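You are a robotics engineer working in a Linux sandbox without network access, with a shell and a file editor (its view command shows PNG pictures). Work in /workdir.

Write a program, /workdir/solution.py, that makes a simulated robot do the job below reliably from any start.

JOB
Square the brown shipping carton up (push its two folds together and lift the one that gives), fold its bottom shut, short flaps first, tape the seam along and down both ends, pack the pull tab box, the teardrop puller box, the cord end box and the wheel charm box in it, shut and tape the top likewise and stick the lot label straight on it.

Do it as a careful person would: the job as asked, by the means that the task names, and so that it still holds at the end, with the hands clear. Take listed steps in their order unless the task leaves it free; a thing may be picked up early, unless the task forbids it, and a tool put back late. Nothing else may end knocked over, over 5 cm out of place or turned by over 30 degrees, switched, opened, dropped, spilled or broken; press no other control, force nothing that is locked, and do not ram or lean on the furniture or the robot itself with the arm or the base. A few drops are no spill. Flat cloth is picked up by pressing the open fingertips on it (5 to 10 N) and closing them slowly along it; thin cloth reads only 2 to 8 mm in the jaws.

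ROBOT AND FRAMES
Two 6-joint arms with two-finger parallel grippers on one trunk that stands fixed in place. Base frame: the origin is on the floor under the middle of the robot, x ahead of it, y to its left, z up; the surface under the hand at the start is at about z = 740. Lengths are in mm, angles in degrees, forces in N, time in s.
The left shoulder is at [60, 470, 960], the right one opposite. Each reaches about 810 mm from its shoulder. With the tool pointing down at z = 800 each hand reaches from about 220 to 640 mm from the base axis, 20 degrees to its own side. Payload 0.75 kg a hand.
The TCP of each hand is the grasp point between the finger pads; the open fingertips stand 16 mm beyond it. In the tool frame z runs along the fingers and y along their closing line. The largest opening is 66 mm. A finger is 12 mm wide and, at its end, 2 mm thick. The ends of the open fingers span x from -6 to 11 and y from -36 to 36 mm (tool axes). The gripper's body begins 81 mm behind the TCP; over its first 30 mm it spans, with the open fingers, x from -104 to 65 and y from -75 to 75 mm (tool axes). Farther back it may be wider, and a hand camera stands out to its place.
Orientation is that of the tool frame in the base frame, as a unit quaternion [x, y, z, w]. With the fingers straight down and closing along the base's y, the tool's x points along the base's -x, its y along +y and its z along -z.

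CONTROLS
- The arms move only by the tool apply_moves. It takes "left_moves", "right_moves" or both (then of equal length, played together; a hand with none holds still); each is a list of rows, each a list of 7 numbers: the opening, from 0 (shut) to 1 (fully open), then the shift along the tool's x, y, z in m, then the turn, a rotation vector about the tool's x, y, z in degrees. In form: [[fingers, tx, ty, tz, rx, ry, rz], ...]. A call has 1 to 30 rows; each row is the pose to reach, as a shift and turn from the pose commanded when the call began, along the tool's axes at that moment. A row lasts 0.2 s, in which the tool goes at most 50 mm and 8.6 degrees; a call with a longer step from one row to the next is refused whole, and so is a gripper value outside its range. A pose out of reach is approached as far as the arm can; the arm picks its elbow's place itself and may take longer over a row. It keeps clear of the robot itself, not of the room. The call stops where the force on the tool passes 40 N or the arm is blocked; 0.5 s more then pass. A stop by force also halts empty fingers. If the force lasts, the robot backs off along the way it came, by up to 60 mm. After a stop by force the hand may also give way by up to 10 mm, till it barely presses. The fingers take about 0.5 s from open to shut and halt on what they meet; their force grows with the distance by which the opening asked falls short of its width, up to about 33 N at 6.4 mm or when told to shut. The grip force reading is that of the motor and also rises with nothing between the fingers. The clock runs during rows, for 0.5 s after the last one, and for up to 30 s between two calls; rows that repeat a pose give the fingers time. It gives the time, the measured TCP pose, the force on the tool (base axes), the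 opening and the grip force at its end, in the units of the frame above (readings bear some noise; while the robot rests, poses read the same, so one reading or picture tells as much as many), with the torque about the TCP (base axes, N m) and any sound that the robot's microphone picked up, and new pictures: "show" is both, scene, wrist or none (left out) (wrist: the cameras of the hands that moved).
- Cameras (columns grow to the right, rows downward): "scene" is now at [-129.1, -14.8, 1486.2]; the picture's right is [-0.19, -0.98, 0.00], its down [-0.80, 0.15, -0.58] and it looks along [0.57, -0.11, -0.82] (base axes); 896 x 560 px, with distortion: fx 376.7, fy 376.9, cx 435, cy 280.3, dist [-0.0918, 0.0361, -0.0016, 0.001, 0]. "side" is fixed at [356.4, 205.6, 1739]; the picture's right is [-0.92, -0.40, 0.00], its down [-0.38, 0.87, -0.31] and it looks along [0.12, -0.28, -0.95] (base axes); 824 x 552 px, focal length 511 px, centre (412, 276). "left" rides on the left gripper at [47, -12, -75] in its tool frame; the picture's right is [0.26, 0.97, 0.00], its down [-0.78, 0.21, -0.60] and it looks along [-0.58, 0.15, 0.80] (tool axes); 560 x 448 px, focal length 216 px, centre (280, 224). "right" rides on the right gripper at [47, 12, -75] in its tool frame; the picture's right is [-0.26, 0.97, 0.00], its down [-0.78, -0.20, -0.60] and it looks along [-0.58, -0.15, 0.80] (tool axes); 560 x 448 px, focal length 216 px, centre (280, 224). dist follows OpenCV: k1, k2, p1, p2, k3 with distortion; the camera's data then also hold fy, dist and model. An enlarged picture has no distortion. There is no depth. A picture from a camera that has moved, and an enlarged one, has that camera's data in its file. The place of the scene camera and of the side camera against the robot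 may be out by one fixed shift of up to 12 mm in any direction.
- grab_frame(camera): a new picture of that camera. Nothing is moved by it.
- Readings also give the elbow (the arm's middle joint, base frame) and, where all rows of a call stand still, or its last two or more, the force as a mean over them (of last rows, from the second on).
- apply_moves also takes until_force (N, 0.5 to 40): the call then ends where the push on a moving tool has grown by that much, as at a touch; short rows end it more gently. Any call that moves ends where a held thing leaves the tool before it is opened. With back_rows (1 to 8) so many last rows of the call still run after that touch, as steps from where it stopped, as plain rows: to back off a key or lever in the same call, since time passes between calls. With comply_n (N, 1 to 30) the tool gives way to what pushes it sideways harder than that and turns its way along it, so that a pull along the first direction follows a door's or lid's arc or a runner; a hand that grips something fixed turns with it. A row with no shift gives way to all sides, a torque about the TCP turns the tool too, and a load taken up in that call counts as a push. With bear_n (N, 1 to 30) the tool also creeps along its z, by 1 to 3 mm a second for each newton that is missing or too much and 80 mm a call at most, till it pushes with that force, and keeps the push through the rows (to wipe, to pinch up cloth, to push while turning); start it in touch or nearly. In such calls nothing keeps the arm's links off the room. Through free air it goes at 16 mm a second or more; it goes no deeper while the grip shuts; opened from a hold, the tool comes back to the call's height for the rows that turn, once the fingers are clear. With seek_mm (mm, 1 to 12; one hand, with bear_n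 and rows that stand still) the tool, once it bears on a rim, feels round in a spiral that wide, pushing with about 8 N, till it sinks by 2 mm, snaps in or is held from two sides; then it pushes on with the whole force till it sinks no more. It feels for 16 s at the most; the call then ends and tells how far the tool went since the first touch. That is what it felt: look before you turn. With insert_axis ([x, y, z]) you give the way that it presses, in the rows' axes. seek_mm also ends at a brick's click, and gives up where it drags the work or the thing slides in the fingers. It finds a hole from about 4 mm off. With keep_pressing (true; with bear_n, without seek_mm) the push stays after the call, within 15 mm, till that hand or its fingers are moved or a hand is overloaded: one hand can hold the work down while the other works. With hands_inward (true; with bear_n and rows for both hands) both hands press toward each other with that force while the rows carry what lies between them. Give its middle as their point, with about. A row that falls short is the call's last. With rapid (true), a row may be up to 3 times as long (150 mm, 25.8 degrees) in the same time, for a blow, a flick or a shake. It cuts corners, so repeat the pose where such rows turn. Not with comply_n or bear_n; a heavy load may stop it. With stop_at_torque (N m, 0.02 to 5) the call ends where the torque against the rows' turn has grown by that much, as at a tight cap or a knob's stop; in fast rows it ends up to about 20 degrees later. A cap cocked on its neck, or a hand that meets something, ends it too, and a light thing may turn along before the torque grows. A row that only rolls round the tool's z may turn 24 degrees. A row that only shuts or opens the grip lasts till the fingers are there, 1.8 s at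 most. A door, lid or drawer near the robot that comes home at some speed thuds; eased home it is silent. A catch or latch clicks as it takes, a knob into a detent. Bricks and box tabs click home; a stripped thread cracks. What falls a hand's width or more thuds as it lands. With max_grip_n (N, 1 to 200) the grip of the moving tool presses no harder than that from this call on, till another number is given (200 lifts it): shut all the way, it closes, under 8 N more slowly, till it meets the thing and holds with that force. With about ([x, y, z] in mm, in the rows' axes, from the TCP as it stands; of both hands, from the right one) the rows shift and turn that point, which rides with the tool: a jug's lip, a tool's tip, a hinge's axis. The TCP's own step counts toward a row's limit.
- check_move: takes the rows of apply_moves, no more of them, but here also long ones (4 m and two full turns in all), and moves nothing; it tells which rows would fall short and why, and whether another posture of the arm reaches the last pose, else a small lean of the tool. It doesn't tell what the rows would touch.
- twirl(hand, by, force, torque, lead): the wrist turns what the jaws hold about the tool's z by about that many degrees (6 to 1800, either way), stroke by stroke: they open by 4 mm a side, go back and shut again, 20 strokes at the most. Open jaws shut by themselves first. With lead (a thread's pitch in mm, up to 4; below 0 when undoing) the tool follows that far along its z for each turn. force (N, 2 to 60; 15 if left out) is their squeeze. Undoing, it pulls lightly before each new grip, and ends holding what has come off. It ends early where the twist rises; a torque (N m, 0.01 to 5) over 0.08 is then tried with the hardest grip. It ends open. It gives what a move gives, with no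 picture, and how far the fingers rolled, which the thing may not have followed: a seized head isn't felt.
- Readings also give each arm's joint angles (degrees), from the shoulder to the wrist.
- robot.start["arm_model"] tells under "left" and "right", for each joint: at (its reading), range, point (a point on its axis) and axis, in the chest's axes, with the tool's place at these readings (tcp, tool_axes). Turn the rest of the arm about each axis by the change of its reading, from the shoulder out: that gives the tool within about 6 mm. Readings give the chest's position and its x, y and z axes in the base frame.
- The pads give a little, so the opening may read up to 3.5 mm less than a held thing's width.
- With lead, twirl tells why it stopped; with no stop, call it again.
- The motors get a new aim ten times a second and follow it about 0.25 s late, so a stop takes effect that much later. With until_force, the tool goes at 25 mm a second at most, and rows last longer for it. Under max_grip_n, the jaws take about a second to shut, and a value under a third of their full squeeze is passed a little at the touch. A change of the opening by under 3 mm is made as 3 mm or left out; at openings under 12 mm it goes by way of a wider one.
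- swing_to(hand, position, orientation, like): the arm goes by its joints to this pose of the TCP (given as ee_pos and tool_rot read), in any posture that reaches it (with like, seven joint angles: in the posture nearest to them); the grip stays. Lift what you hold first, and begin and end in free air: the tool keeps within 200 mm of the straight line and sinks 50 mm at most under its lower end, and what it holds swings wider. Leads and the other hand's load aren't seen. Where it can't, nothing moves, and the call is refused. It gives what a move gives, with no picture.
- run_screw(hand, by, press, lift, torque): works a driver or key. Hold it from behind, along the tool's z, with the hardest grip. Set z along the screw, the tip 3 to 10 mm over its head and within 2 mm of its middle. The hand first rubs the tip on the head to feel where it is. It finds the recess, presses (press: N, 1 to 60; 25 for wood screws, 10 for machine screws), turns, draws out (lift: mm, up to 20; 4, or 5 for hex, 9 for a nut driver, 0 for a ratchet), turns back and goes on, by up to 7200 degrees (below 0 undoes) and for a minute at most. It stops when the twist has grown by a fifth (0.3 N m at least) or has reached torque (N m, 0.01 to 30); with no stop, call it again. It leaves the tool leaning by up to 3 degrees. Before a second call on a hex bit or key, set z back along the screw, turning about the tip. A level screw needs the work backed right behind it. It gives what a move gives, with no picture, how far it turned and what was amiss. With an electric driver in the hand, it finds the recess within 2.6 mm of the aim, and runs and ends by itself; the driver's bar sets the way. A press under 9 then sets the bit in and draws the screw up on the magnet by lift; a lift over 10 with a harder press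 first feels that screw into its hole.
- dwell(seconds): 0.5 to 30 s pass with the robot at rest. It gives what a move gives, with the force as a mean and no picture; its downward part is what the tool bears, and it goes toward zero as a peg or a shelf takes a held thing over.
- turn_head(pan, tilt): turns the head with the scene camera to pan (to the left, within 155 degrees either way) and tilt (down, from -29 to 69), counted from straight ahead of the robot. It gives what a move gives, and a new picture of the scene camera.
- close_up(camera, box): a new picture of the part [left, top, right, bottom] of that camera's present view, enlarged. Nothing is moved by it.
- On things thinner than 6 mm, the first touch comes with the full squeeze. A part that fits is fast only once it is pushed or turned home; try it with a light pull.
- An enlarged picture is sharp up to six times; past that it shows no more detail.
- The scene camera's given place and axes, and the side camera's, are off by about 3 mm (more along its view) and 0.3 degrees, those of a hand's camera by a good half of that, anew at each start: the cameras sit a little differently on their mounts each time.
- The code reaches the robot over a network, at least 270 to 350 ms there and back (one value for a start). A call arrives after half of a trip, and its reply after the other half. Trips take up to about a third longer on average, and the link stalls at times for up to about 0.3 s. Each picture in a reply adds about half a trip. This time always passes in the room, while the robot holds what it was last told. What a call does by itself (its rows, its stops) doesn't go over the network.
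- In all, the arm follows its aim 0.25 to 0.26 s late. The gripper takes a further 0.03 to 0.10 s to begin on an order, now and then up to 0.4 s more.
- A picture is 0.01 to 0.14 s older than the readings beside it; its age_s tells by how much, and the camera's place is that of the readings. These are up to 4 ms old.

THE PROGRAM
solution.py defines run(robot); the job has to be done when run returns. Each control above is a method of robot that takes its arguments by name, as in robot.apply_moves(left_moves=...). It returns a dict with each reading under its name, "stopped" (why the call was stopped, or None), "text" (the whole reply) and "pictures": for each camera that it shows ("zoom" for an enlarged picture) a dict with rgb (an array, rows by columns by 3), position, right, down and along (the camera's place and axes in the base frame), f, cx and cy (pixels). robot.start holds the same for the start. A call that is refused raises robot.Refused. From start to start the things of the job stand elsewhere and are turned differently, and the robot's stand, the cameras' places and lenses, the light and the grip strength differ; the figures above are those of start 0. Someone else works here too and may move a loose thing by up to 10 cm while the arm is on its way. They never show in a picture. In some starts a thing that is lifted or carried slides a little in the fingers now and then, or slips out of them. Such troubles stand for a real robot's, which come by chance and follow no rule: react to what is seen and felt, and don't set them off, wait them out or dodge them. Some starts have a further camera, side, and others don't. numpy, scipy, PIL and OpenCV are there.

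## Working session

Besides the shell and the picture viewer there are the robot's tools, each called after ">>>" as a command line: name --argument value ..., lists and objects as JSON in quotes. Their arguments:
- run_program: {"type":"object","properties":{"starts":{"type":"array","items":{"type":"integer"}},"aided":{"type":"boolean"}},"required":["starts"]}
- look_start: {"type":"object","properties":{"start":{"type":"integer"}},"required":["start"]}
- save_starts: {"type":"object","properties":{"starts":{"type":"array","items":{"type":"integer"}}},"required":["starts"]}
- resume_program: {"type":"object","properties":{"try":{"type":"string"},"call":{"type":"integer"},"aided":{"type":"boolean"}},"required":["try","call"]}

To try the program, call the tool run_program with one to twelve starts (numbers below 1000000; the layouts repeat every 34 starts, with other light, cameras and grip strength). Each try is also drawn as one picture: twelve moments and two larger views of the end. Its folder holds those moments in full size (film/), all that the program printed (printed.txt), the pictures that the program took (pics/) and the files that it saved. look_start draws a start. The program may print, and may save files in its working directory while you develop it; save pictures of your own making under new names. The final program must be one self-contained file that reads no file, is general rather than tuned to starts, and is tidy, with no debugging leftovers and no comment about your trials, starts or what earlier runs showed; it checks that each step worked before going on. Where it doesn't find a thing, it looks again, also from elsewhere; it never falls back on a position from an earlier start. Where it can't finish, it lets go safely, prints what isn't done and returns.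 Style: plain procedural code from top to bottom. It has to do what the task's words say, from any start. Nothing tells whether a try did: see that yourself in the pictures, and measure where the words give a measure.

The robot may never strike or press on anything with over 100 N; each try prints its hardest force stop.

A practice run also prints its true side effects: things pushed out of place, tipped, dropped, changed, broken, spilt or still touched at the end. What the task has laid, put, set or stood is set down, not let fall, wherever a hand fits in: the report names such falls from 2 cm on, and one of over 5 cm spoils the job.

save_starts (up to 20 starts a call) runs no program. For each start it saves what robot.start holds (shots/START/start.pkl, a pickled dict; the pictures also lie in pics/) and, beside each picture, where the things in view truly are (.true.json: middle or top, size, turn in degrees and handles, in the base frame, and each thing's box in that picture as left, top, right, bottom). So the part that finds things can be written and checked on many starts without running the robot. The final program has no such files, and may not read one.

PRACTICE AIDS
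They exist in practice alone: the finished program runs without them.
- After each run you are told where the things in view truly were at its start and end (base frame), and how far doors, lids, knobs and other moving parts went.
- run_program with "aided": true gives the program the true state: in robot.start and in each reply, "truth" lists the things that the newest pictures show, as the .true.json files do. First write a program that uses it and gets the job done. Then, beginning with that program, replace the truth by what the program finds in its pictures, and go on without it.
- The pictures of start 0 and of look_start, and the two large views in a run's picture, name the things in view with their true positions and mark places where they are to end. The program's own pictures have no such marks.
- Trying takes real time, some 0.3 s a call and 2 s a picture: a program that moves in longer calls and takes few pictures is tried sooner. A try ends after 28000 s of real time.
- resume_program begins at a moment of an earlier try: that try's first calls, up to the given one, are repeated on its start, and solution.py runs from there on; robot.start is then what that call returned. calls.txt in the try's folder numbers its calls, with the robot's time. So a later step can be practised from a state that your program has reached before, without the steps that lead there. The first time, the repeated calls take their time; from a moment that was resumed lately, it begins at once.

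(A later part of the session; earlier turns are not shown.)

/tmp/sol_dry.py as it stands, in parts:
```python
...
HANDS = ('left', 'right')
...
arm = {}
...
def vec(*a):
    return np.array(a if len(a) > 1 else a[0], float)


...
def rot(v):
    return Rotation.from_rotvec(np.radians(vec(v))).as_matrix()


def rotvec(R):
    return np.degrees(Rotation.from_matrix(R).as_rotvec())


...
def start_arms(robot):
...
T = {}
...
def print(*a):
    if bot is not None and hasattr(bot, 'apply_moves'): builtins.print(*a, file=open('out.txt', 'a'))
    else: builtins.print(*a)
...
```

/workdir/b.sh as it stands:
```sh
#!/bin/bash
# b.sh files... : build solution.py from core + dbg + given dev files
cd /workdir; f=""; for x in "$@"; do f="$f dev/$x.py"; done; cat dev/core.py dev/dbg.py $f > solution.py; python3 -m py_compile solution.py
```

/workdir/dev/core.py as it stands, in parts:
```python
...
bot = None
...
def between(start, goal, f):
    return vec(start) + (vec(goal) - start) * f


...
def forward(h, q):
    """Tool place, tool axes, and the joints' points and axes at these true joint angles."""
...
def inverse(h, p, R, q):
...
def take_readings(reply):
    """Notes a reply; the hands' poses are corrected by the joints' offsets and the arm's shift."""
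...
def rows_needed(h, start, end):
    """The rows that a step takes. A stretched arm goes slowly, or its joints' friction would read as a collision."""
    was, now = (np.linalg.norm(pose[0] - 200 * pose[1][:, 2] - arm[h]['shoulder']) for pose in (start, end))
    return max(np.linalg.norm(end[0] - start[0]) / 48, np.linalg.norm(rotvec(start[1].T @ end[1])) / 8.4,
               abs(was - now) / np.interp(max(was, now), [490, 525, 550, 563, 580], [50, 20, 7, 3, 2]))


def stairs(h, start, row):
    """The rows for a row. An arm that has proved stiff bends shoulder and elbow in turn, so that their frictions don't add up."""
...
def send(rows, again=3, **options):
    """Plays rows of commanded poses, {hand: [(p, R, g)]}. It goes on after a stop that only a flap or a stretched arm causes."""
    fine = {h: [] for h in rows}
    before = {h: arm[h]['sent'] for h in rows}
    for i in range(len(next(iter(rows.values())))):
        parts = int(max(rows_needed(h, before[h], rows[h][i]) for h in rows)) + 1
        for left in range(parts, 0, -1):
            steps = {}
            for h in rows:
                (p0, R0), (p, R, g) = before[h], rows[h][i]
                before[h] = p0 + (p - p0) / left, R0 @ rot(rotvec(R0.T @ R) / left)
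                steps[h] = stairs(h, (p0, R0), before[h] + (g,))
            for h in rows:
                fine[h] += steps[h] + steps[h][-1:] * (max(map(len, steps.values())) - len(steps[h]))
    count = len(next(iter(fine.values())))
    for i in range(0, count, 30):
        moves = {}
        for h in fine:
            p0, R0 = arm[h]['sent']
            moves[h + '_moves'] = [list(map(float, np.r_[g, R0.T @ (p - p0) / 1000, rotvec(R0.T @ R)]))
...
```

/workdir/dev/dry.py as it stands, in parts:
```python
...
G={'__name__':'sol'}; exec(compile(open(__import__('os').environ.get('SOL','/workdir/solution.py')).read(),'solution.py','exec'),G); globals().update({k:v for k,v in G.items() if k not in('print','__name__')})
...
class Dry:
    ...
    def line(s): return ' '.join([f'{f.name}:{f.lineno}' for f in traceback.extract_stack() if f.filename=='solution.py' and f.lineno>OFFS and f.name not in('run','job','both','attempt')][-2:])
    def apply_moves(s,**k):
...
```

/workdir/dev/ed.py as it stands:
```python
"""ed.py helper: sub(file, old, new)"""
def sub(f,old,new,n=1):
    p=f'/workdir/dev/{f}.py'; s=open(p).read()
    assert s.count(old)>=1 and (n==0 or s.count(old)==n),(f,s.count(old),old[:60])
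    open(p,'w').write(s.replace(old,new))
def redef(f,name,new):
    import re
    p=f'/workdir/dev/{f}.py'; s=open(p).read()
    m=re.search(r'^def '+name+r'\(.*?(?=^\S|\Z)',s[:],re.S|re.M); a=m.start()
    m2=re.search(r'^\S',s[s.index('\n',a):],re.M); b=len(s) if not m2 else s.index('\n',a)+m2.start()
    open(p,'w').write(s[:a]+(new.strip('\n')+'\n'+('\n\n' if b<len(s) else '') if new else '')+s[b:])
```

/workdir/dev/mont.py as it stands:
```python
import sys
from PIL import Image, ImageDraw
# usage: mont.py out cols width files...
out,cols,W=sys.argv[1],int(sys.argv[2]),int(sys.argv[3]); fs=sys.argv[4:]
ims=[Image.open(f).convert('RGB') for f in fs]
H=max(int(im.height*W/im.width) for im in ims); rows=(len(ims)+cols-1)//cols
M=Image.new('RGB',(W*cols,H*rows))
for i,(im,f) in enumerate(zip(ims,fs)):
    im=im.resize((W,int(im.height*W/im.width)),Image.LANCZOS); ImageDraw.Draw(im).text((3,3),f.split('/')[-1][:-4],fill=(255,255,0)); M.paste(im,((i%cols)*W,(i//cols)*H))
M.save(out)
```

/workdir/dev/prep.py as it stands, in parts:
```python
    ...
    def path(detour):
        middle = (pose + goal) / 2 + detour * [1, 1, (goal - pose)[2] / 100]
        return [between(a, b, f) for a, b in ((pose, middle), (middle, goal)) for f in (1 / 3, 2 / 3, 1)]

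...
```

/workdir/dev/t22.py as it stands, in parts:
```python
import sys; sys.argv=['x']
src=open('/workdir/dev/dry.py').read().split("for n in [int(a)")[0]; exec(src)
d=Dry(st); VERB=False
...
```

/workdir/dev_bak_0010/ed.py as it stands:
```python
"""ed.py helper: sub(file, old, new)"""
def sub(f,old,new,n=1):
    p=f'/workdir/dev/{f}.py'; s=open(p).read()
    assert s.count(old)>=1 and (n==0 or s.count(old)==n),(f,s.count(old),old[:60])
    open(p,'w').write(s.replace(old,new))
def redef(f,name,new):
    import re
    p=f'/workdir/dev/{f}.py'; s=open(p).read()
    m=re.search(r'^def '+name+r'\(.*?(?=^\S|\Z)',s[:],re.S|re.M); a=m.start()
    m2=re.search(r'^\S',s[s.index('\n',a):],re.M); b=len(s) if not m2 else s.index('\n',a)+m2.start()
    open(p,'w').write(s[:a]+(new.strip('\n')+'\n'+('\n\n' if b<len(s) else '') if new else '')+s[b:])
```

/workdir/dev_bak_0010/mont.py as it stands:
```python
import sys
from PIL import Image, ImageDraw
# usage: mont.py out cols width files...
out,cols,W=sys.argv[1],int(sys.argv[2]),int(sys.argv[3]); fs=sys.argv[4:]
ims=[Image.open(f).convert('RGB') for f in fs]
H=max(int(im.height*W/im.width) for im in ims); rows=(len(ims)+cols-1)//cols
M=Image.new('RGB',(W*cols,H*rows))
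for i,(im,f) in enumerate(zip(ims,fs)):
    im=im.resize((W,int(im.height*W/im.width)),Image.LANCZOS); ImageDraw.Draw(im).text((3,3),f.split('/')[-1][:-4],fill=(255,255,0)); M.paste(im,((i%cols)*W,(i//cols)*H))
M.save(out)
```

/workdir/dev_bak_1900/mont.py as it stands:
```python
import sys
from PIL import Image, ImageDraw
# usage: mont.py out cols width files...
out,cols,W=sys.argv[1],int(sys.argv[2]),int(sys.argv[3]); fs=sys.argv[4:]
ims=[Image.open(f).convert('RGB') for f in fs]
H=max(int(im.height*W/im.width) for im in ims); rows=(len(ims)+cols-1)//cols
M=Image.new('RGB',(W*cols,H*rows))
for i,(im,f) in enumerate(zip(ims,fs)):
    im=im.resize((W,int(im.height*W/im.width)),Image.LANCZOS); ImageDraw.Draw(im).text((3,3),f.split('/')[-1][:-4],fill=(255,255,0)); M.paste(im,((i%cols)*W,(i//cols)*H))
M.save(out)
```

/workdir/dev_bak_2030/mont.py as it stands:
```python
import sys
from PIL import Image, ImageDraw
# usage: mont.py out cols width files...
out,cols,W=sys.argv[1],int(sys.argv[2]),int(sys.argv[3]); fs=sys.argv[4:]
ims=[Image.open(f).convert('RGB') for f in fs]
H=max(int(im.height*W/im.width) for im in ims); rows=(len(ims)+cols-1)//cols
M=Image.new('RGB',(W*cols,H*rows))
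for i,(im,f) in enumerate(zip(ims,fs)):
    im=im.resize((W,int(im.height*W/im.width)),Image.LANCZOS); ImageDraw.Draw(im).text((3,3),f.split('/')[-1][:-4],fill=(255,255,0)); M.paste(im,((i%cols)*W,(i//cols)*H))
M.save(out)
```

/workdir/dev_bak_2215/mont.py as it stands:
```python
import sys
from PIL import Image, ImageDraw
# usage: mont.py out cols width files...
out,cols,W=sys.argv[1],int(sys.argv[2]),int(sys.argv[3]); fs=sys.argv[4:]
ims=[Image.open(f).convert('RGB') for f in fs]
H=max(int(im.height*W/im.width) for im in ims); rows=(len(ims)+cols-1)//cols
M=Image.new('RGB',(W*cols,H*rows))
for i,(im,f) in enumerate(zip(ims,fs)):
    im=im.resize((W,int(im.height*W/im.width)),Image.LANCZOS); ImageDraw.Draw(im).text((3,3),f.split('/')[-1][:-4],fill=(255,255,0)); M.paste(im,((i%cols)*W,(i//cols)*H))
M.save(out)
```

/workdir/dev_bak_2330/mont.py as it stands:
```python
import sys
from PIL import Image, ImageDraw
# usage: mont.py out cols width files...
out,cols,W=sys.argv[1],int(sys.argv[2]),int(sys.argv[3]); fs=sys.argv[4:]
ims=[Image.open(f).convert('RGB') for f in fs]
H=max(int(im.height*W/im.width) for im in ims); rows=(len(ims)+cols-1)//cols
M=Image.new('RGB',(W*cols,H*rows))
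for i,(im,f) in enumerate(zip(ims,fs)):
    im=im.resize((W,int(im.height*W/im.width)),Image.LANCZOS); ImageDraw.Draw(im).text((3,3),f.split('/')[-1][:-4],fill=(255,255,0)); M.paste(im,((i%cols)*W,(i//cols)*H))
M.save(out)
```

```bash
cd /workdir; for r in 137 138; do tail -62 runs/112_start$r/calls.txt | awk '{printf "%s:%s:%s  ",$1,$2,substr($4,1,5)}'; echo; echo; ls runs/112_start$r/pics | grep png | tail -12 | tr '\n' ' '; echo; done; cat dev/dry.py | head -70
```

```text
630:1497.0:close  631:1497.5:close  632:1505.1:apply  633:1507.0:apply  634:1509.2:apply  635:1511.5:apply  636:1513.2:apply  637:1515.2:apply  638:1517.4:apply  639:1517.7:close  640:1518.9:apply  641:1523.8:apply  642:1524.1:close  643:1525.4:apply  644:1533.0:apply  645:1539.8:apply  646:1546.6:apply  647:1553.5:apply  648:1560.3:apply  649:1567.1:apply  650:1574.0:apply  651:1580.8:apply  652:1587.6:apply  653:1591.8:apply  654:1592.9:swing  655:1593.9:swing  656:1594.9:apply  657:1599.9:apply  658:1601.5:swing  659:1602.5:swing  660:1604.5:apply  661:1605.7:swing  662:1606.8:swing  663:1607.8:apply  664:1611.1:apply  665:1611.5:close  666:1612.0:close  667:1612.5:close  668:1619.7:apply  669:1621.5:apply  670:1623.8:apply  671:1625.4:apply  672:1627.0:apply  673:1629.0:apply  674:1631.1:apply  675:1631.4:close  676:1632.7:apply  677:1637.5:apply  678:1637.8:close  679:1639.2:apply  680:1646.7:apply  681:1653.6:apply  682:1660.4:apply  683:1667.3:apply  684:1674.2:apply  685:1681.0:apply  686:1687.8:apply  687:1694.7:apply  688:1701.5:apply  689:1706.0:apply  690:1707.0:swing  691:1708.1:swing  

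688_zoom.png 691_zoom.png 692_zoom.png 693_zoom.png 694_zoom.png 702_zoom.png 705_zoom.png 730_zoom.png 731_zoom.png 732_zoom.png 740_zoom.png 743_zoom.png 
581:1307.7:apply  582:1312.0:apply  583:1312.4:close  584:1316.4:apply  585:1321.1:apply  586:1322.5:apply  587:1325.8:apply  588:1327.1:apply  589:1334.1:apply  590:1340.9:apply  591:1345.2:apply  592:1345.5:close  593:1346.1:close  594:1351.7:apply  595:1352.0:close  596:1352.5:close  597:1354.2:apply  598:1358.8:apply  599:1359.2:close  600:1359.8:close  601:1360.4:close  602:1361.0:close  603:1368.3:apply  604:1370.4:apply  605:1372.7:apply  606:1374.9:apply  607:1376.6:apply  608:1378.7:apply  609:1380.8:apply  610:1381.1:close  611:1382.5:apply  612:1387.5:apply  613:1387.8:close  614:1389.2:apply  615:1396.4:apply  616:1403.2:apply  617:1410.3:apply  618:1417.2:apply  619:1424.1:apply  620:1430.9:apply  621:1437.8:apply  622:1444.7:apply  623:1451.5:apply  624:1458.3:apply  625:1465.2:apply  626:1469.3:apply  627:1470.4:swing  628:1471.4:swing  629:1472.5:apply  630:1477.0:apply  631:1478.9:swing  632:1479.9:swing  633:1482.0:apply  634:1483.0:swing  635:1484.1:swing  636:1485.2:apply  637:1487.2:apply  638:1488.2:swing  639:1489.3:swing  640:1491.2:apply  641:1492.3:swing  642:1493.3:swing  

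615_zoom.png 642_zoom.png 651_zoom.png 652_zoom.png 655_zoom.png 656_zoom.png 659_zoom.png 660_zoom.png 661_zoom.png 662_zoom.png 670_zoom.png 673_zoom.png 
"""dry.py [start]: plays solution.py on a kinematic stand-in; prints per-call joint margins where they are poor"""
import sys,pickle,builtins,traceback,numpy as np
G={'__name__':'sol'}; exec(compile(open(__import__('os').environ.get('SOL','/workdir/solution.py')).read(),'solution.py','exec'),G); globals().update({k:v for k,v in G.items() if k not in('print','__name__')})
VERB='-v' in sys.argv
sys.path.insert(0,'/workdir/dev'); from sweep import cloud; CL=cloud(.5)[::3]
class Dry:
    class Refused(Exception): pass
    def __init__(s,st):
        s.start=st; s.q={h:vec(st[h+'_joint angles'])[JOINTS] for h in HANDS}; s.t=0; s.g={h:1 for h in HANDS}; s.cmd={}
        start_arms(s)
    def reply(s):
        r={'stopped':None,'text':'heard: rip','time':s.t,'chest position':s.start['chest position']}
        for h in HANDS:
            p,R=forward(h,s.q[h])[:2]
            r.update({h+'_ee_pos':p,h+'_tool_rot':Rotation.from_matrix(R).as_quat(),h+'_joint angles':np.insert(s.q[h],2,0),h+'_wrist_force':np.zeros(3),h+'_torque':np.zeros(3),h+'_gripper_width':max(66*s.g[h],51 if getattr(s,'grip',0)==14 and h=='left' else 21 if arm[h]['contact'] is G['MIDDLE'] else .3 if h=='left' else 3),h+'_gripper_force':0})
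        return r
    def line(s): return ' '.join([f'{f.name}:{f.lineno}' for f in traceback.extract_stack() if f.filename=='solution.py' and f.lineno>OFFS and f.name not in('run','job','both','attempt')][-2:])
    def apply_moves(s,**k):
        s.grip=k.get('max_grip_n',getattr(s,'grip',0))
        for h in HANDS:
            if h+'_moves' not in k: continue
            p0,R0=s.cmd[h]; Q=[s.q[h]]; miss=0
            for r in k[h+'_moves']:
                s.cmd[h]=p0+R0@vec(r[1:4])*1000,R0@rot(r[4:]); s.g[h]=r[0]; q,m=inverse(h,*s.cmd[h],Q[-1]); Q.append(q); miss=max(miss,m)
            Q=vec(Q); s.q[h]=Q[-1]; lo,hi=arm[h]['range']; mar=np.minimum(Q-lo,hi-Q).min(0); jump=np.abs(np.diff(Q,axis=0)).max()
            bad=[f'miss {miss:.0f}']*int(miss>1)+[f'elbow {Q[:,2].min():.0f}']*int(Q[:,2].min()<38)+[f'pitch {np.abs(Q[:,4]).min():.0f}']*int(np.abs(Q[:,4]).min()<13)+[f'j{mar.argmin()} margin {mar.min():.0f}']*int(mar.min()<5)+[f'jump {jump:.0f}']*int(jump>22)
            P=np.vstack([CL@(R0@rot(r[4:])).T+p0+R0@vec(r[1:4])*1000 for r in k[h+'_moves']]); P=P[P[:,2]<843]; bad+=[f'plate {P[:,0].min():.0f}'] if len(P) and P[:,0].min()<183 else []
            if arm[h]['holds']=='tape gun':
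                zz=[-(R0@rot(r[4:]))[2,2] for r in k[h+'_moves'] if (p0+R0@vec(r[1:4])*1000)[2]>850]; bad+=[f'steep {max(zz):.2f}'] if zz and max(zz)>.52 else []
            bad+=[f"fore {np.abs(Q[:,3]).max():.0f}"]*int(np.abs(Q[:,3]).max()>166)
            if bad or VERB: print('L',s.line(),h[0],aim(h).round(),Q[-1].round(),*bad)
        s.t+=.2*len(r)+1; return s.reply()
    def swing_to(s,hand,position,orientation,like=None):
        s.cmd[hand]=vec(position),Rotation.from_quat(orientation).as_matrix(); s.q[hand],m=inverse(hand,*s.cmd[hand],vec(like)[JOINTS])
        if m>1 or VERB: print('L',s.line(),'swing',hand,s.q[hand].round(),round(m))
        return s.reply()
    def turn_head(s,**k): return s.start
    def dwell(s,seconds): return s.reply()
OFFS=open(__import__('os').environ.get('SOL','/workdir/solution.py')).read().split('# ---- end of aids')[0].count('\n')+1+(2 if 'STATES' in G else 0)
G['DRY']=True; G['calibrate']=lambda:None; G['print']=lambda *a:None
for n in ('snap','mark','others','angs','rep','note'): G[n]=lambda *a,**k:None
G['carton_pose']=lambda show=True:G['EXPECT']
def feel(ways,**k):
    for h in ways: G['move'](**{h:to(vec(*aim(h)[:2],744 if k.get('hold')==5 else 740))}); arm[h]['at']=arm[h]['p'].copy(); arm[h]['facing']=arm[h]['R']
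    return True
G['feel']=feel; G['lag']=lambda h:np.zeros(3); G['require']=lambda *a:None
L=pickle.load(open('/workdir/dev/layouts.pkl','rb'))
if 'find' in G:
    G['find']=lambda name,hand=None:seen[name]
    G['glance']=lambda name,cam,near:near
    def sg(): gun['slip']=AS_GRIPPED+[0,0,0,0,4,0]; return 0
    G['see_gun_in_hand']=sg; G['look']=G['spot_rectangle']=G['keepview']=lambda *a:None
    G['see_carton']=lambda parts,spread,guess:vec(guess)
    G['in_carton']=lambda name:name in PACKED; PACKED=set(); sl=G['slide_box']
    def slide(name): was=seen[name]; sl(name); print('SLIDE',name,was.round(),seen[name].round())
    G['slide_box']=slide
    G['far_things']=lambda:vec([(seen["label"][0]+45,y) for y in np.arange(-450,-140,20)+seen["label"][1]])
    def fr(tag,goal=None):
        if tag=='dragged': seen['flat carton']=goal
    G['flat_report']=fr
st=pickle.load(open('/workdir/shots/29/start.pkl','rb'))
for n in [int(a) for a in sys.argv[1:] if a.isdigit()] or [29]:
    print('== layout',n)
    if 'find' in G: carton.clear(); seen.clear(); seen.update({k:v.copy() for k,v in L[n].items() if k in THINGS}); G['table_edges']=lambda:L[n]['edges']
    try: G['run'](Dry(st))
    except Trouble as e: print('TROUBLE',e)
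    if 'find' in G and VERB: print({k[:4]:v.round().tolist() for k,v in seen.items()})
```

```bash
cd /workdir && python3 dev/mont.py v/a.png 3 520 runs/112_start137/film/{09,10,11}_*.png runs/112_start138/film/{09,10,11}_*.png
```

```text
--
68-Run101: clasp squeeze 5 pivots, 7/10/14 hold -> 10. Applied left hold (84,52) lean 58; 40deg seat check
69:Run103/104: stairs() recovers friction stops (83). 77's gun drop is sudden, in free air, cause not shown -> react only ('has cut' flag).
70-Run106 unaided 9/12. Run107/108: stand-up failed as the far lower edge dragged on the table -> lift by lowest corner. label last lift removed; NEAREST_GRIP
```

View /workdir/v/a.png

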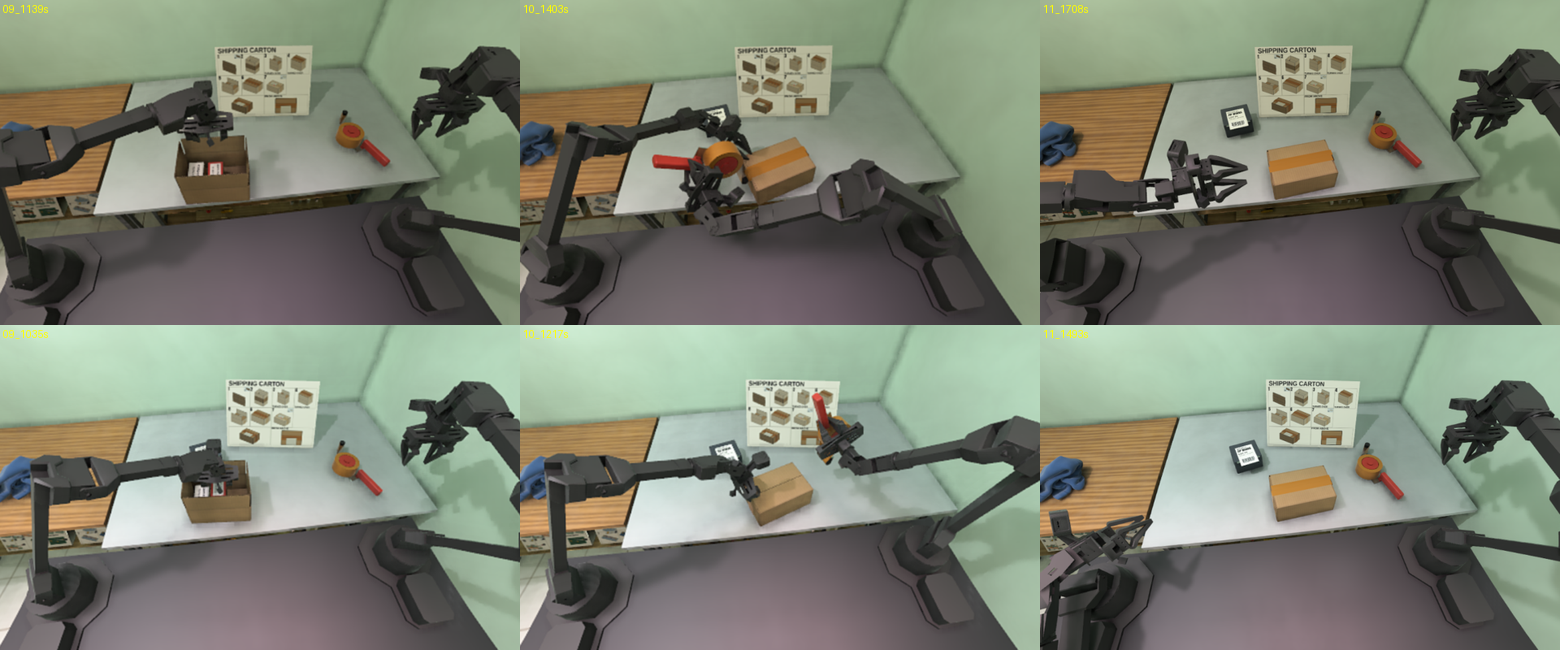

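```bash
cd /workdir && for r in 137 138; do grep swing runs/112_start$r/calls.txt | awk '{printf "%s:%s ",$1,$2}'; echo; done
./b.sh vision find steps prep main tail
python3 - <<'E'
s=open('/workdir/dev/dry.py').read()
s=s.replace("        start_arms(s)\n","        start_arms(s)\n")
s=s.replace("            p0,R0=s.cmd[h]; Q=[s.q[h]]; miss=0\n","""            p0,R0=s.cmd[h]; Q=[s.q[h]]; miss=0
            rr=[[0]*7]+k[h+'_moves']; s.rows=getattr(s,'rows',0)+len(rr)-1
            for a_,b_ in zip(rr,rr[1:]):
                if np.linalg.norm(vec(a_[1:4])-b_[1:4])>.05 or np.linalg.norm(rotvec(rot(a_[4:]).T@rot(b_[4:])))>8.6: print('LONG ROW',s.line(),h); break
            if 'STIFF' in __import__('os').environ:
                for h_ in HANDS: arm[h_]['stiff_to']=int(__import__('os').environ['STIFF'])
""")
s=s.replace("    try: G['run'](Dry(st))\n","    D=Dry(st)\n    try: G['run'](D); print('time',round(D.t),'rows',D.rows)\n")
open('/workdir/dev/dry.py','w').write(s)
E
(STIFF=90 timeout 250 python3 dev/dry.py 1 > /tmp/d1.txt 2>&1 &  STIFF=90 timeout 250 python3 dev/dry.py 2 > /tmp/d2.txt 2>&1 & timeout 250 python3 dev/dry.py 2 > /tmp/d3.txt 2>&1 & wait); for f in /tmp/d1.txt /tmp/d2.txt /tmp/d3.txt; do echo; tail -14 $f | cut -c1-170; done; nproc
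```

```text
1:0.9 2:2.0 34:65.2 35:66.2 259:496.4 260:497.5 654:1592.9 655:1593.9 658:1601.5 659:1602.5 661:1605.7 662:1606.8 690:1707.0 691:1708.1 
1:0.9 2:2.0 34:65.3 35:66.4 311:620.1 312:621.2 627:1470.4 628:1471.4 631:1478.9 632:1479.9 634:1483.0 635:1484.1 638:1488.2 639:1489.3 641:1492.3 642:1493.3 

L take_label:1601 hover:909 l [530.  93. 885.] [  66.   31.  128.  175.   64. -112.] miss 514 j3 margin 0 fore 175
L label_carton:1683 take_label:1602 l [564. 100. 825.] [  60.   43.  116.  175.   61. -111.] miss 413 j3 margin 0 fore 175
L label_carton:1683 take_label:1603 l [564. 100. 825.] [  61.   43.  119.  175.   61. -110.] miss 411 j3 margin 0 fore 175
L label_carton:1683 take_label:1603 l [564. 100. 825.] [  61.   40.  120.  175.   60. -108.] miss 420 j3 margin 0 fore 175
L label_carton:1683 take_label:1603 l [564. 100. 825.] [  60.   43.  118.  175.   57. -108.] miss 420 j3 margin 0 fore 175
L label_carton:1683 take_label:1604 l [602. 108. 815.] [  55.   49.  108.  175.   56. -113.] miss 416 j3 margin 0 fore 175
L label_carton:1683 take_label:1605 l [602. 108. 815.] [  55.   46.  108.  175.   55. -115.] miss 406 j3 margin 0 fore 175
L label_carton:1683 take_label:1605 l [602. 108. 815.] [  56.   48.  110.  175.   54. -115.] miss 418 j3 margin 0 fore 175
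L label_carton:1683 take_label:1605 l [602. 108. 815.] [  55.   46.  113.  175.   55. -115.] miss 437 j3 margin 0 fore 175
L label_carton:1683 take_label:1606 l [602. 108. 815.] [  55.   46.  113.  175.   55. -115.] miss 437 j3 margin 0 fore 175
L label_carton:1683 take_label:1608 l [602. 108. 827.] [  55.   43.  115.  175.   55. -116.] miss 438 j3 margin 0 fore 175
L label_carton:1683 take_label:1612 l [553.  98. 935.] [  64.   23.  129.  175.   60. -120.] miss 470 j3 margin 0 fore 175
L label_carton:1685 lay_label:1644 l [354. -72. 966.] [  48.   29.   70.   -3.   46. -104.] miss 623 pitch 10 j3 margin 0 jump 182 fore 175
time 1387 rows 9889

L take_label:1601 hover:909 l [470.  63. 885.] [  79.   25.  142.  175.   68. -104.] miss 581 j3 margin 0 fore 175
L label_carton:1683 take_label:1602 l [504.  73. 825.] [  72.   37.  129.  175.   66. -103.] miss 479 j3 margin 0 fore 175
L label_carton:1683 take_label:1603 l [504.  73. 825.] [  74.   38.  133.  175.   64. -102.] miss 476 j3 margin 0 fore 175
L label_carton:1683 take_label:1603 l [504.  73. 825.] [  73.   34.  135.  175.   64. -100.] miss 487 j3 margin 0 fore 175
L label_carton:1683 take_label:1603 l [504.  73. 825.] [  71.   37.  132.  175.   61. -101.] miss 485 j3 margin 0 fore 175
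L label_carton:1683 take_label:1604 l [541.  83. 815.] [  65.   42.  123.  175.   61. -104.] miss 479 j3 margin 0 fore 175
L label_carton:1683 take_label:1605 l [541.  83. 815.] [  65.   40.  121.  175.   59. -106.] miss 460 j3 margin 0 fore 175
L label_carton:1683 take_label:1605 l [541.  83. 815.] [  67.   42.  125.  175.   58. -107.] miss 476 j3 margin 0 fore 175
L label_carton:1683 take_label:1605 l [541.  83. 815.] [  67.   40.  129.  175.   57. -108.] miss 496 j3 margin 0 fore 175
L label_carton:1683 take_label:1606 l [541.  83. 815.] [  67.   40.  129.  175.   57. -108.] miss 496 j3 margin 0 fore 175
L label_carton:1683 take_label:1608 l [541.  83. 827.] [  68.   36.  130.  175.   58. -109.] miss 499 j3 margin 0 fore 175
L label_carton:1683 take_label:1612 l [493.  70. 935.] [  79.   15.  146.  175.   64. -113.] miss 545 j3 margin 0 fore 175
L label_carton:1685 lay_label:1644 l [354. -72. 966.] [  51.   29.   68.   -1.   52. -103.] miss 577 j3 margin 0 jump 107 fore 175
time 1310 rows 9102

== layout 2
L tape_up:1450 tape_seam:1386 r [ 428. -225.  782.] [  36.   17.  144. -165.   81.   -2.] fore 168
time 1042 rows 4143
2
```

```bash
cd /workdir && cat > /tmp/p1.py <<'E'
import sys; sys.path.insert(0,'/workdir/dev')
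from ed import *
redef('core','stairs','''def stairs(h, row):
    """The rows for a row. An arm that has proved stiff bends shoulder and elbow in turn, so that their frictions don't add up."""
    a = arm[h]
    if not a['stiff_to']:
        return [row]
    q0 = a['climbed']
    q1, miss = inverse(h, *row[:2], q0)
    a['climbed'] = q1
    if q0[2] > a['stiff_to'] or q1[2] < q0[2] + .05 or miss > 1 or np.abs(q1 - q0).max() > 25:
        return [row]
    count = int(q1[2] - q0[2]) + 1
    eased = vec(0, 0, (q0[2] - q1[2]) / count - .4, 0, 0, 0), vec(0, .7 * np.sign(q0[1] - q1[1]), 0, 0, 0, 0)
    return [forward(h, between(q0, q1, (k + 1) / count) + ease)[:2] + row[2:] for k in range(count) for ease in eased for _ in range(2)]
''')
sub('core',"steps[h] = stairs(h, (p0, R0), before[h] + (g,))","steps[h] = stairs(h, before[h] + (g,))")
sub('core',"""    before = {h: arm[h]['sent'] for h in rows}
""","""    before = {h: arm[h]['sent'] for h in rows}
    for h in rows:
        arm[h]['climbed'] = inverse(h, *before[h], arm[h]['angles'])[0]
""")
E
python3 /tmp/p1.py; grep -n "def stairs" -A60 dev/core.py | head -75; ./b.sh vision find steps prep main tail
(STIFF=90 timeout 250 python3 dev/dry.py 1 > /tmp/d1.txt 2>&1 &  STIFF=90 timeout 250 python3 dev/dry.py 2 > /tmp/d2.txt 2>&1 & wait); for f in /tmp/d1.txt /tmp/d2.txt; do echo; tail -24 $f | cut -c1-170; done
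```

```text
238:def stairs(h, row):
239-    """The rows for a row. An arm that has proved stiff bends shoulder and elbow in turn, so that their frictions don't add up."""
240-    a = arm[h]
241-    if not a['stiff_to']:
242-        return [row]
243-    q0 = a['climbed']
244-    q1, miss = inverse(h, *row[:2], q0)
245-    a['climbed'] = q1
246-    if q0[2] > a['stiff_to'] or q1[2] < q0[2] + .05 or miss > 1 or np.abs(q1 - q0).max() > 25:
247-        return [row]
248-    count = int(q1[2] - q0[2]) + 1
249-    eased = vec(0, 0, (q0[2] - q1[2]) / count - .4, 0, 0, 0), vec(0, .7 * np.sign(q0[1] - q1[1]), 0, 0, 0, 0)
250-    return [forward(h, between(q0, q1, (k + 1) / count) + ease)[:2] + row[2:] for k in range(count) for ease in eased for _ in range(2)]
251-
252-
253-def send(rows, again=3, **options):
254-    """Plays rows of commanded poses, {hand: [(p, R, g)]}. It goes on after a stop that only a flap or a stretched arm causes."""
255-    fine = {h: [] for h in rows}
256-    before = {h: arm[h]['sent'] for h in rows}
257-    for h in rows:
258-        arm[h]['climbed'] = inverse(h, *before[h], arm[h]['angles'])[0]
259-    for i in range(len(next(iter(rows.values())))):
260-        parts = int(max(rows_needed(h, before[h], rows[h][i]) for h in rows)) + 1
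261-        for left in range(parts, 0, -1):
262-            steps = {}
263-            for h in rows:
264-                (p0, R0), (p, R, g) = before[h], rows[h][i]
265-                before[h] = p0 + (p - p0) / left, R0 @ rot(rotvec(R0.T @ R) / left)
266-                steps[h] = stairs(h, before[h] + (g,))
267-            for h in rows:
268-                fine[h] += steps[h] + steps[h][-1:] * (max(map(len, steps.values())) - len(steps[h]))
269-    count = len(next(iter(fine.values())))
270-    for i in range(0, count, 30):
271-        moves = {}
272-        for h in fine:
273-            p0, R0 = arm[h]['sent']
274-            moves[h + '_moves'] = [list(map(float, np.r_[g, R0.T @ (p - p0) / 1000, rotvec(R0.T @ R)]))
275-                                   for p, R, g in fine[h][i:i + 30]]
276-            arm[h]['sent'] = fine[h][min(i + 30, count) - 1][:2]
277-        why = take_readings(bot.apply_moves(**moves, **options))['stopped']
278-        if not why and 'out of reach' not in latest['text']:
279-            continue
280-        plans = {h: dict(arm[h]) for h in HANDS}
281-        for h in HANDS:
282-            restart(h)
283-        stop = re.search(r'row (\d+) \((\w+) hand', why or '')
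284-        require(stop, why or 'a pose was out of reach')
285-        a = arm[stop.group(2)]
286-        if 'left the tool' in why and a['holds']:
287-            lost = a['holds']
288-            a.update(holds=None, load=0.0)
289-            raise Trouble(f'the {lost} slipped out of the hand')
290-        require(again and ('left the tool' in why or re.search('limit at 4[01] N', why) and a['angles'][2] < 92), why)
291-        if 'limit' in why:
292-            a['stiff_to'] = max(a['stiff_to'], min(a['angles'][2] + 12, 90))
293-        done = i + int(stop.group(1)) - 1
294-        remaining = {h: fine[h][done:] if h in fine else [plans[h]['sent'] + (plans[h]['g'],)] * (count - done) for h in HANDS}
295-        for h in HANDS:
296-            arm[h].update({key: plans[h][key] for key in ('p', 'R', 'q', 'push', 'side', 'trim')})
297-        return send(remaining, again - 1, **options)
298-

== layout 1
SLIDE wheel charm box [551. 195. 112.] [541. 235. 112.]
L park_boxes:2085 rest:851 l [ 593.  275. 1000.] [ 13.  42.  36.  20.  96. -74.] elbow 36
L park_boxes:2085 rest:852 l [ 240.  520. 1040.] [ 12.  37.  41.  18.  99. -68.] elbow 36
L stand_carton_up:2256 r [462. -45. 993.] [ 39.  33.  56.  24.  71. -55.] jump 26
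L tape_up:1454 tape_seam:1390 r [ 428. -225.  782.] [  36.   17.  144. -165.   81.   -2.] fore 168
time 1375 rows 9771

== layout 2
L tape_up:1454 tape_seam:1390 r [ 428. -225.  782.] [  36.   17.  144. -165.   81.   -2.] fore 168
time 1298 rows 8941
```

```bash
cd /workdir && sed -n 228,237p dev/core.py && cat > /tmp/p2.py <<'E'
import sys; sys.path.insert(0,'/workdir/dev')
from ed import *
sub('core',"""    return max(np.linalg.norm(end[0] - start[0]) / 48, np.linalg.norm(rotvec(start[1].T @ end[1])) / 8.4,
""","""    shift, turn = (28, 6.2) if arm[h]['stiff_to'] else (48, 8.4)
    return max(np.linalg.norm(end[0] - start[0]) / shift, np.linalg.norm(rotvec(start[1].T @ end[1])) / turn,
""")
sub('core',"""        why = take_readings(bot.apply_moves(**moves, **options))['stopped']
""","""        try:
            why = take_readings(bot.apply_moves(**moves, **options))['stopped']
        except bot.Refused as refusal:
            why = str(refusal)
""")
sub('core',"""    q0 = a['climbed']
    q1, miss = inverse(h, *row[:2], q0)
    a['climbed'] = q1
""","""    q0 = a['on_stairs']
    q1, miss = inverse(h, *row[:2], q0)
    a['on_stairs'] = q1
""")
sub('core',"arm[h]['climbed'] = inverse","arm[h]['on_stairs'] = inverse")
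E
python3 /tmp/p2.py; ./b.sh vision find steps prep main tail
(STIFF=90 timeout 250 python3 dev/dry.py 1 9 14 > /tmp/d1.txt 2>&1 &  STIFF=90 timeout 250 python3 dev/dry.py 2 11 17 > /tmp/d2.txt 2>&1 & wait); for f in /tmp/d1.txt /tmp/d2.txt; do echo; tail -24 $f | cut -c1-170; done; timeout 100 python3 dev/dry.py 2 | tail -2; python3 dev/final.py; diff final_0100.py solution.py
```

```text
    return arm[h]['at'] + arm[h]['facing'] @ arm[h]['contact']


def rows_needed(h, start, end):
    """The rows that a step takes. A stretched arm goes slowly, or its joints' friction would read as a collision."""
    was, now = (np.linalg.norm(pose[0] - 200 * pose[1][:, 2] - arm[h]['shoulder']) for pose in (start, end))
    return max(np.linalg.norm(end[0] - start[0]) / 48, np.linalg.norm(rotvec(start[1].T @ end[1])) / 8.4,
               abs(was - now) / np.interp(max(was, now), [490, 525, 550, 563, 580], [50, 20, 7, 3, 2]))



== layout 1
SLIDE wheel charm box [551. 195. 112.] [541. 235. 112.]
L park_boxes:2089 rest:855 l [ 593.  275. 1000.] [ 13.  42.  36.  20.  96. -74.] elbow 36
L park_boxes:2089 rest:856 l [ 240.  520. 1040.] [ 12.  37.  41.  18.  99. -68.] elbow 36
L stand_carton_up:2260 r [462. -45. 993.] [ 39.  33.  56.  24.  71. -55.] jump 26
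L tape_up:1458 tape_seam:1394 r [ 428. -225.  782.] [  36.   17.  144. -165.   81.   -2.] fore 168
time 1416 rows 10426
== layout 9
SLIDE cord end box [518. 163. 101.] [478. 153. 101.]
L leave_tube:2160 leave_lip:2139 l [360. -71. 745.] [ 75.  62.  63. -62.  51.  -3.] plate 175
L stand_carton_up:2260 r [462. -45. 993.] [ 39.  33.  56.  24.  71. -55.] jump 29
L tape_up:1458 tape_seam:1394 r [ 428. -225.  782.] [  36.   17.  144. -165.   81.   -2.] fore 168
L label_carton:1693 lay_label:1652 l [345. -64. 966.] [ 59.  22. 100. 133.  13. -47.] pitch 13
L label_carton:1693 lay_label:1656 l [319. -74. 928.] [ 62.  26. 104. 158.  17. -72.] pitch 13
time 1238 rows 9358
== layout 14
L take_box:1986 hover:917 l [524. 151. 830.] [ 42.  45.  39. -20.  92.  88.] elbow 36
L park_boxes:2089 rest:855 l [ 593.  275. 1000.] [ 13.  42.  36.  20.  96. -74.] elbow 36
L park_boxes:2089 rest:856 l [ 240.  520. 1040.] [ 12.  37.  41.  18.  99. -68.] elbow 36
L stand_carton_up:2260 r [462. -45. 993.] [ 39.  33.  56.  24.  71. -55.] jump 25
L tape_up:1458 tape_seam:1394 r [ 428. -225.  782.] [  36.   17.  144. -165.   81.   -2.] fore 168
L label_carton:1693 lay_label:1652 l [345. -64. 966.] [ 59.  22. 101. 132.  13. -47.] pitch 13
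L label_carton:1693 lay_label:1656 l [319. -74. 928.] [ 62.  26. 104. 158.  17. -72.] pitch 13
time 1337 rows 10176

== layout 2
L tape_up:1458 tape_seam:1394 r [ 428. -225.  782.] [  36.   17.  144. -165.   81.   -2.] fore 168
time 1339 rows 9560
== layout 11
L tape_up:1458 tape_seam:1394 r [ 428. -225.  782.] [  36.   17.  144. -165.   81.   -2.] fore 168
time 1349 rows 10045
== layout 17
L leave_tube:2160 leave_lip:2139 l [359. -89. 748.] [ 74.  58.  70. -70.  39.  -6.] plate 182
L tape_up:1458 tape_seam:1394 r [ 428. -225.  782.] [  36.   17.  144. -165.   81.   -2.] fore 168
L label_carton:1693 lay_label:1652 l [345. -64. 966.] [ 59.  22. 100. 133.  13. -47.] pitch 13
L label_carton:1693 lay_label:1656 l [319. -74. 928.] [ 62.  26. 104. 158.  17. -72.] pitch 13
time 1310 rows 9433
L tape_up:1458 tape_seam:1394 r [ 428. -225.  782.] [  36.   17.  144. -165.   81.   -2.] fore 168
time 1042 rows 4143
unused globals set()
 unused in spot_flat_carton {'reach'}
 unused in spot_gun {'reach'}
2069 lines; longest 164
238c238,239
<     return max(np.linalg.norm(end[0] - start[0]) / 48, np.linalg.norm(rotvec(start[1].T @ end[1])) / 8.4,
---
>     shift, turn = (28, 6.2) if arm[h]['stiff_to'] else (48, 8.4)
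>     return max(np.linalg.norm(end[0] - start[0]) / shift, np.linalg.norm(rotvec(start[1].T @ end[1])) / turn,
242c243
< def stairs(h, start, row):
---
> def stairs(h, row):
247,248c248,251
<     q0, q1 = (inverse(h, *pose[:2], a['angles'])[0] for pose in (start, row))
<     if q0[2] > a['stiff_to'] or q1[2] < q0[2] + .05:
---
>     q0 = a['on_stairs']
>     q1, miss = inverse(h, *row[:2], q0)
>     a['on_stairs'] = q1
>     if q0[2] > a['stiff_to'] or q1[2] < q0[2] + .05 or miss > 1 or np.abs(q1 - q0).max() > 25:
258a262,263
>     for h in rows:
>         arm[h]['on_stairs'] = inverse(h, *before[h], arm[h]['angles'])[0]
266c271
<                 steps[h] = stairs(h, (p0, R0), before[h] + (g,))
---
>                 steps[h] = stairs(h, before[h] + (g,))
277c282,285
<         why = take_readings(bot.apply_moves(**moves, **options))['stopped']
---
>         try:
>             why = take_readings(bot.apply_moves(**moves, **options))['stopped']
>         except bot.Refused as refusal:
>             why = str(refusal)
```

```bash
cd /workdir && cp solution.py final_0216.py
```

```text
(no output)
```

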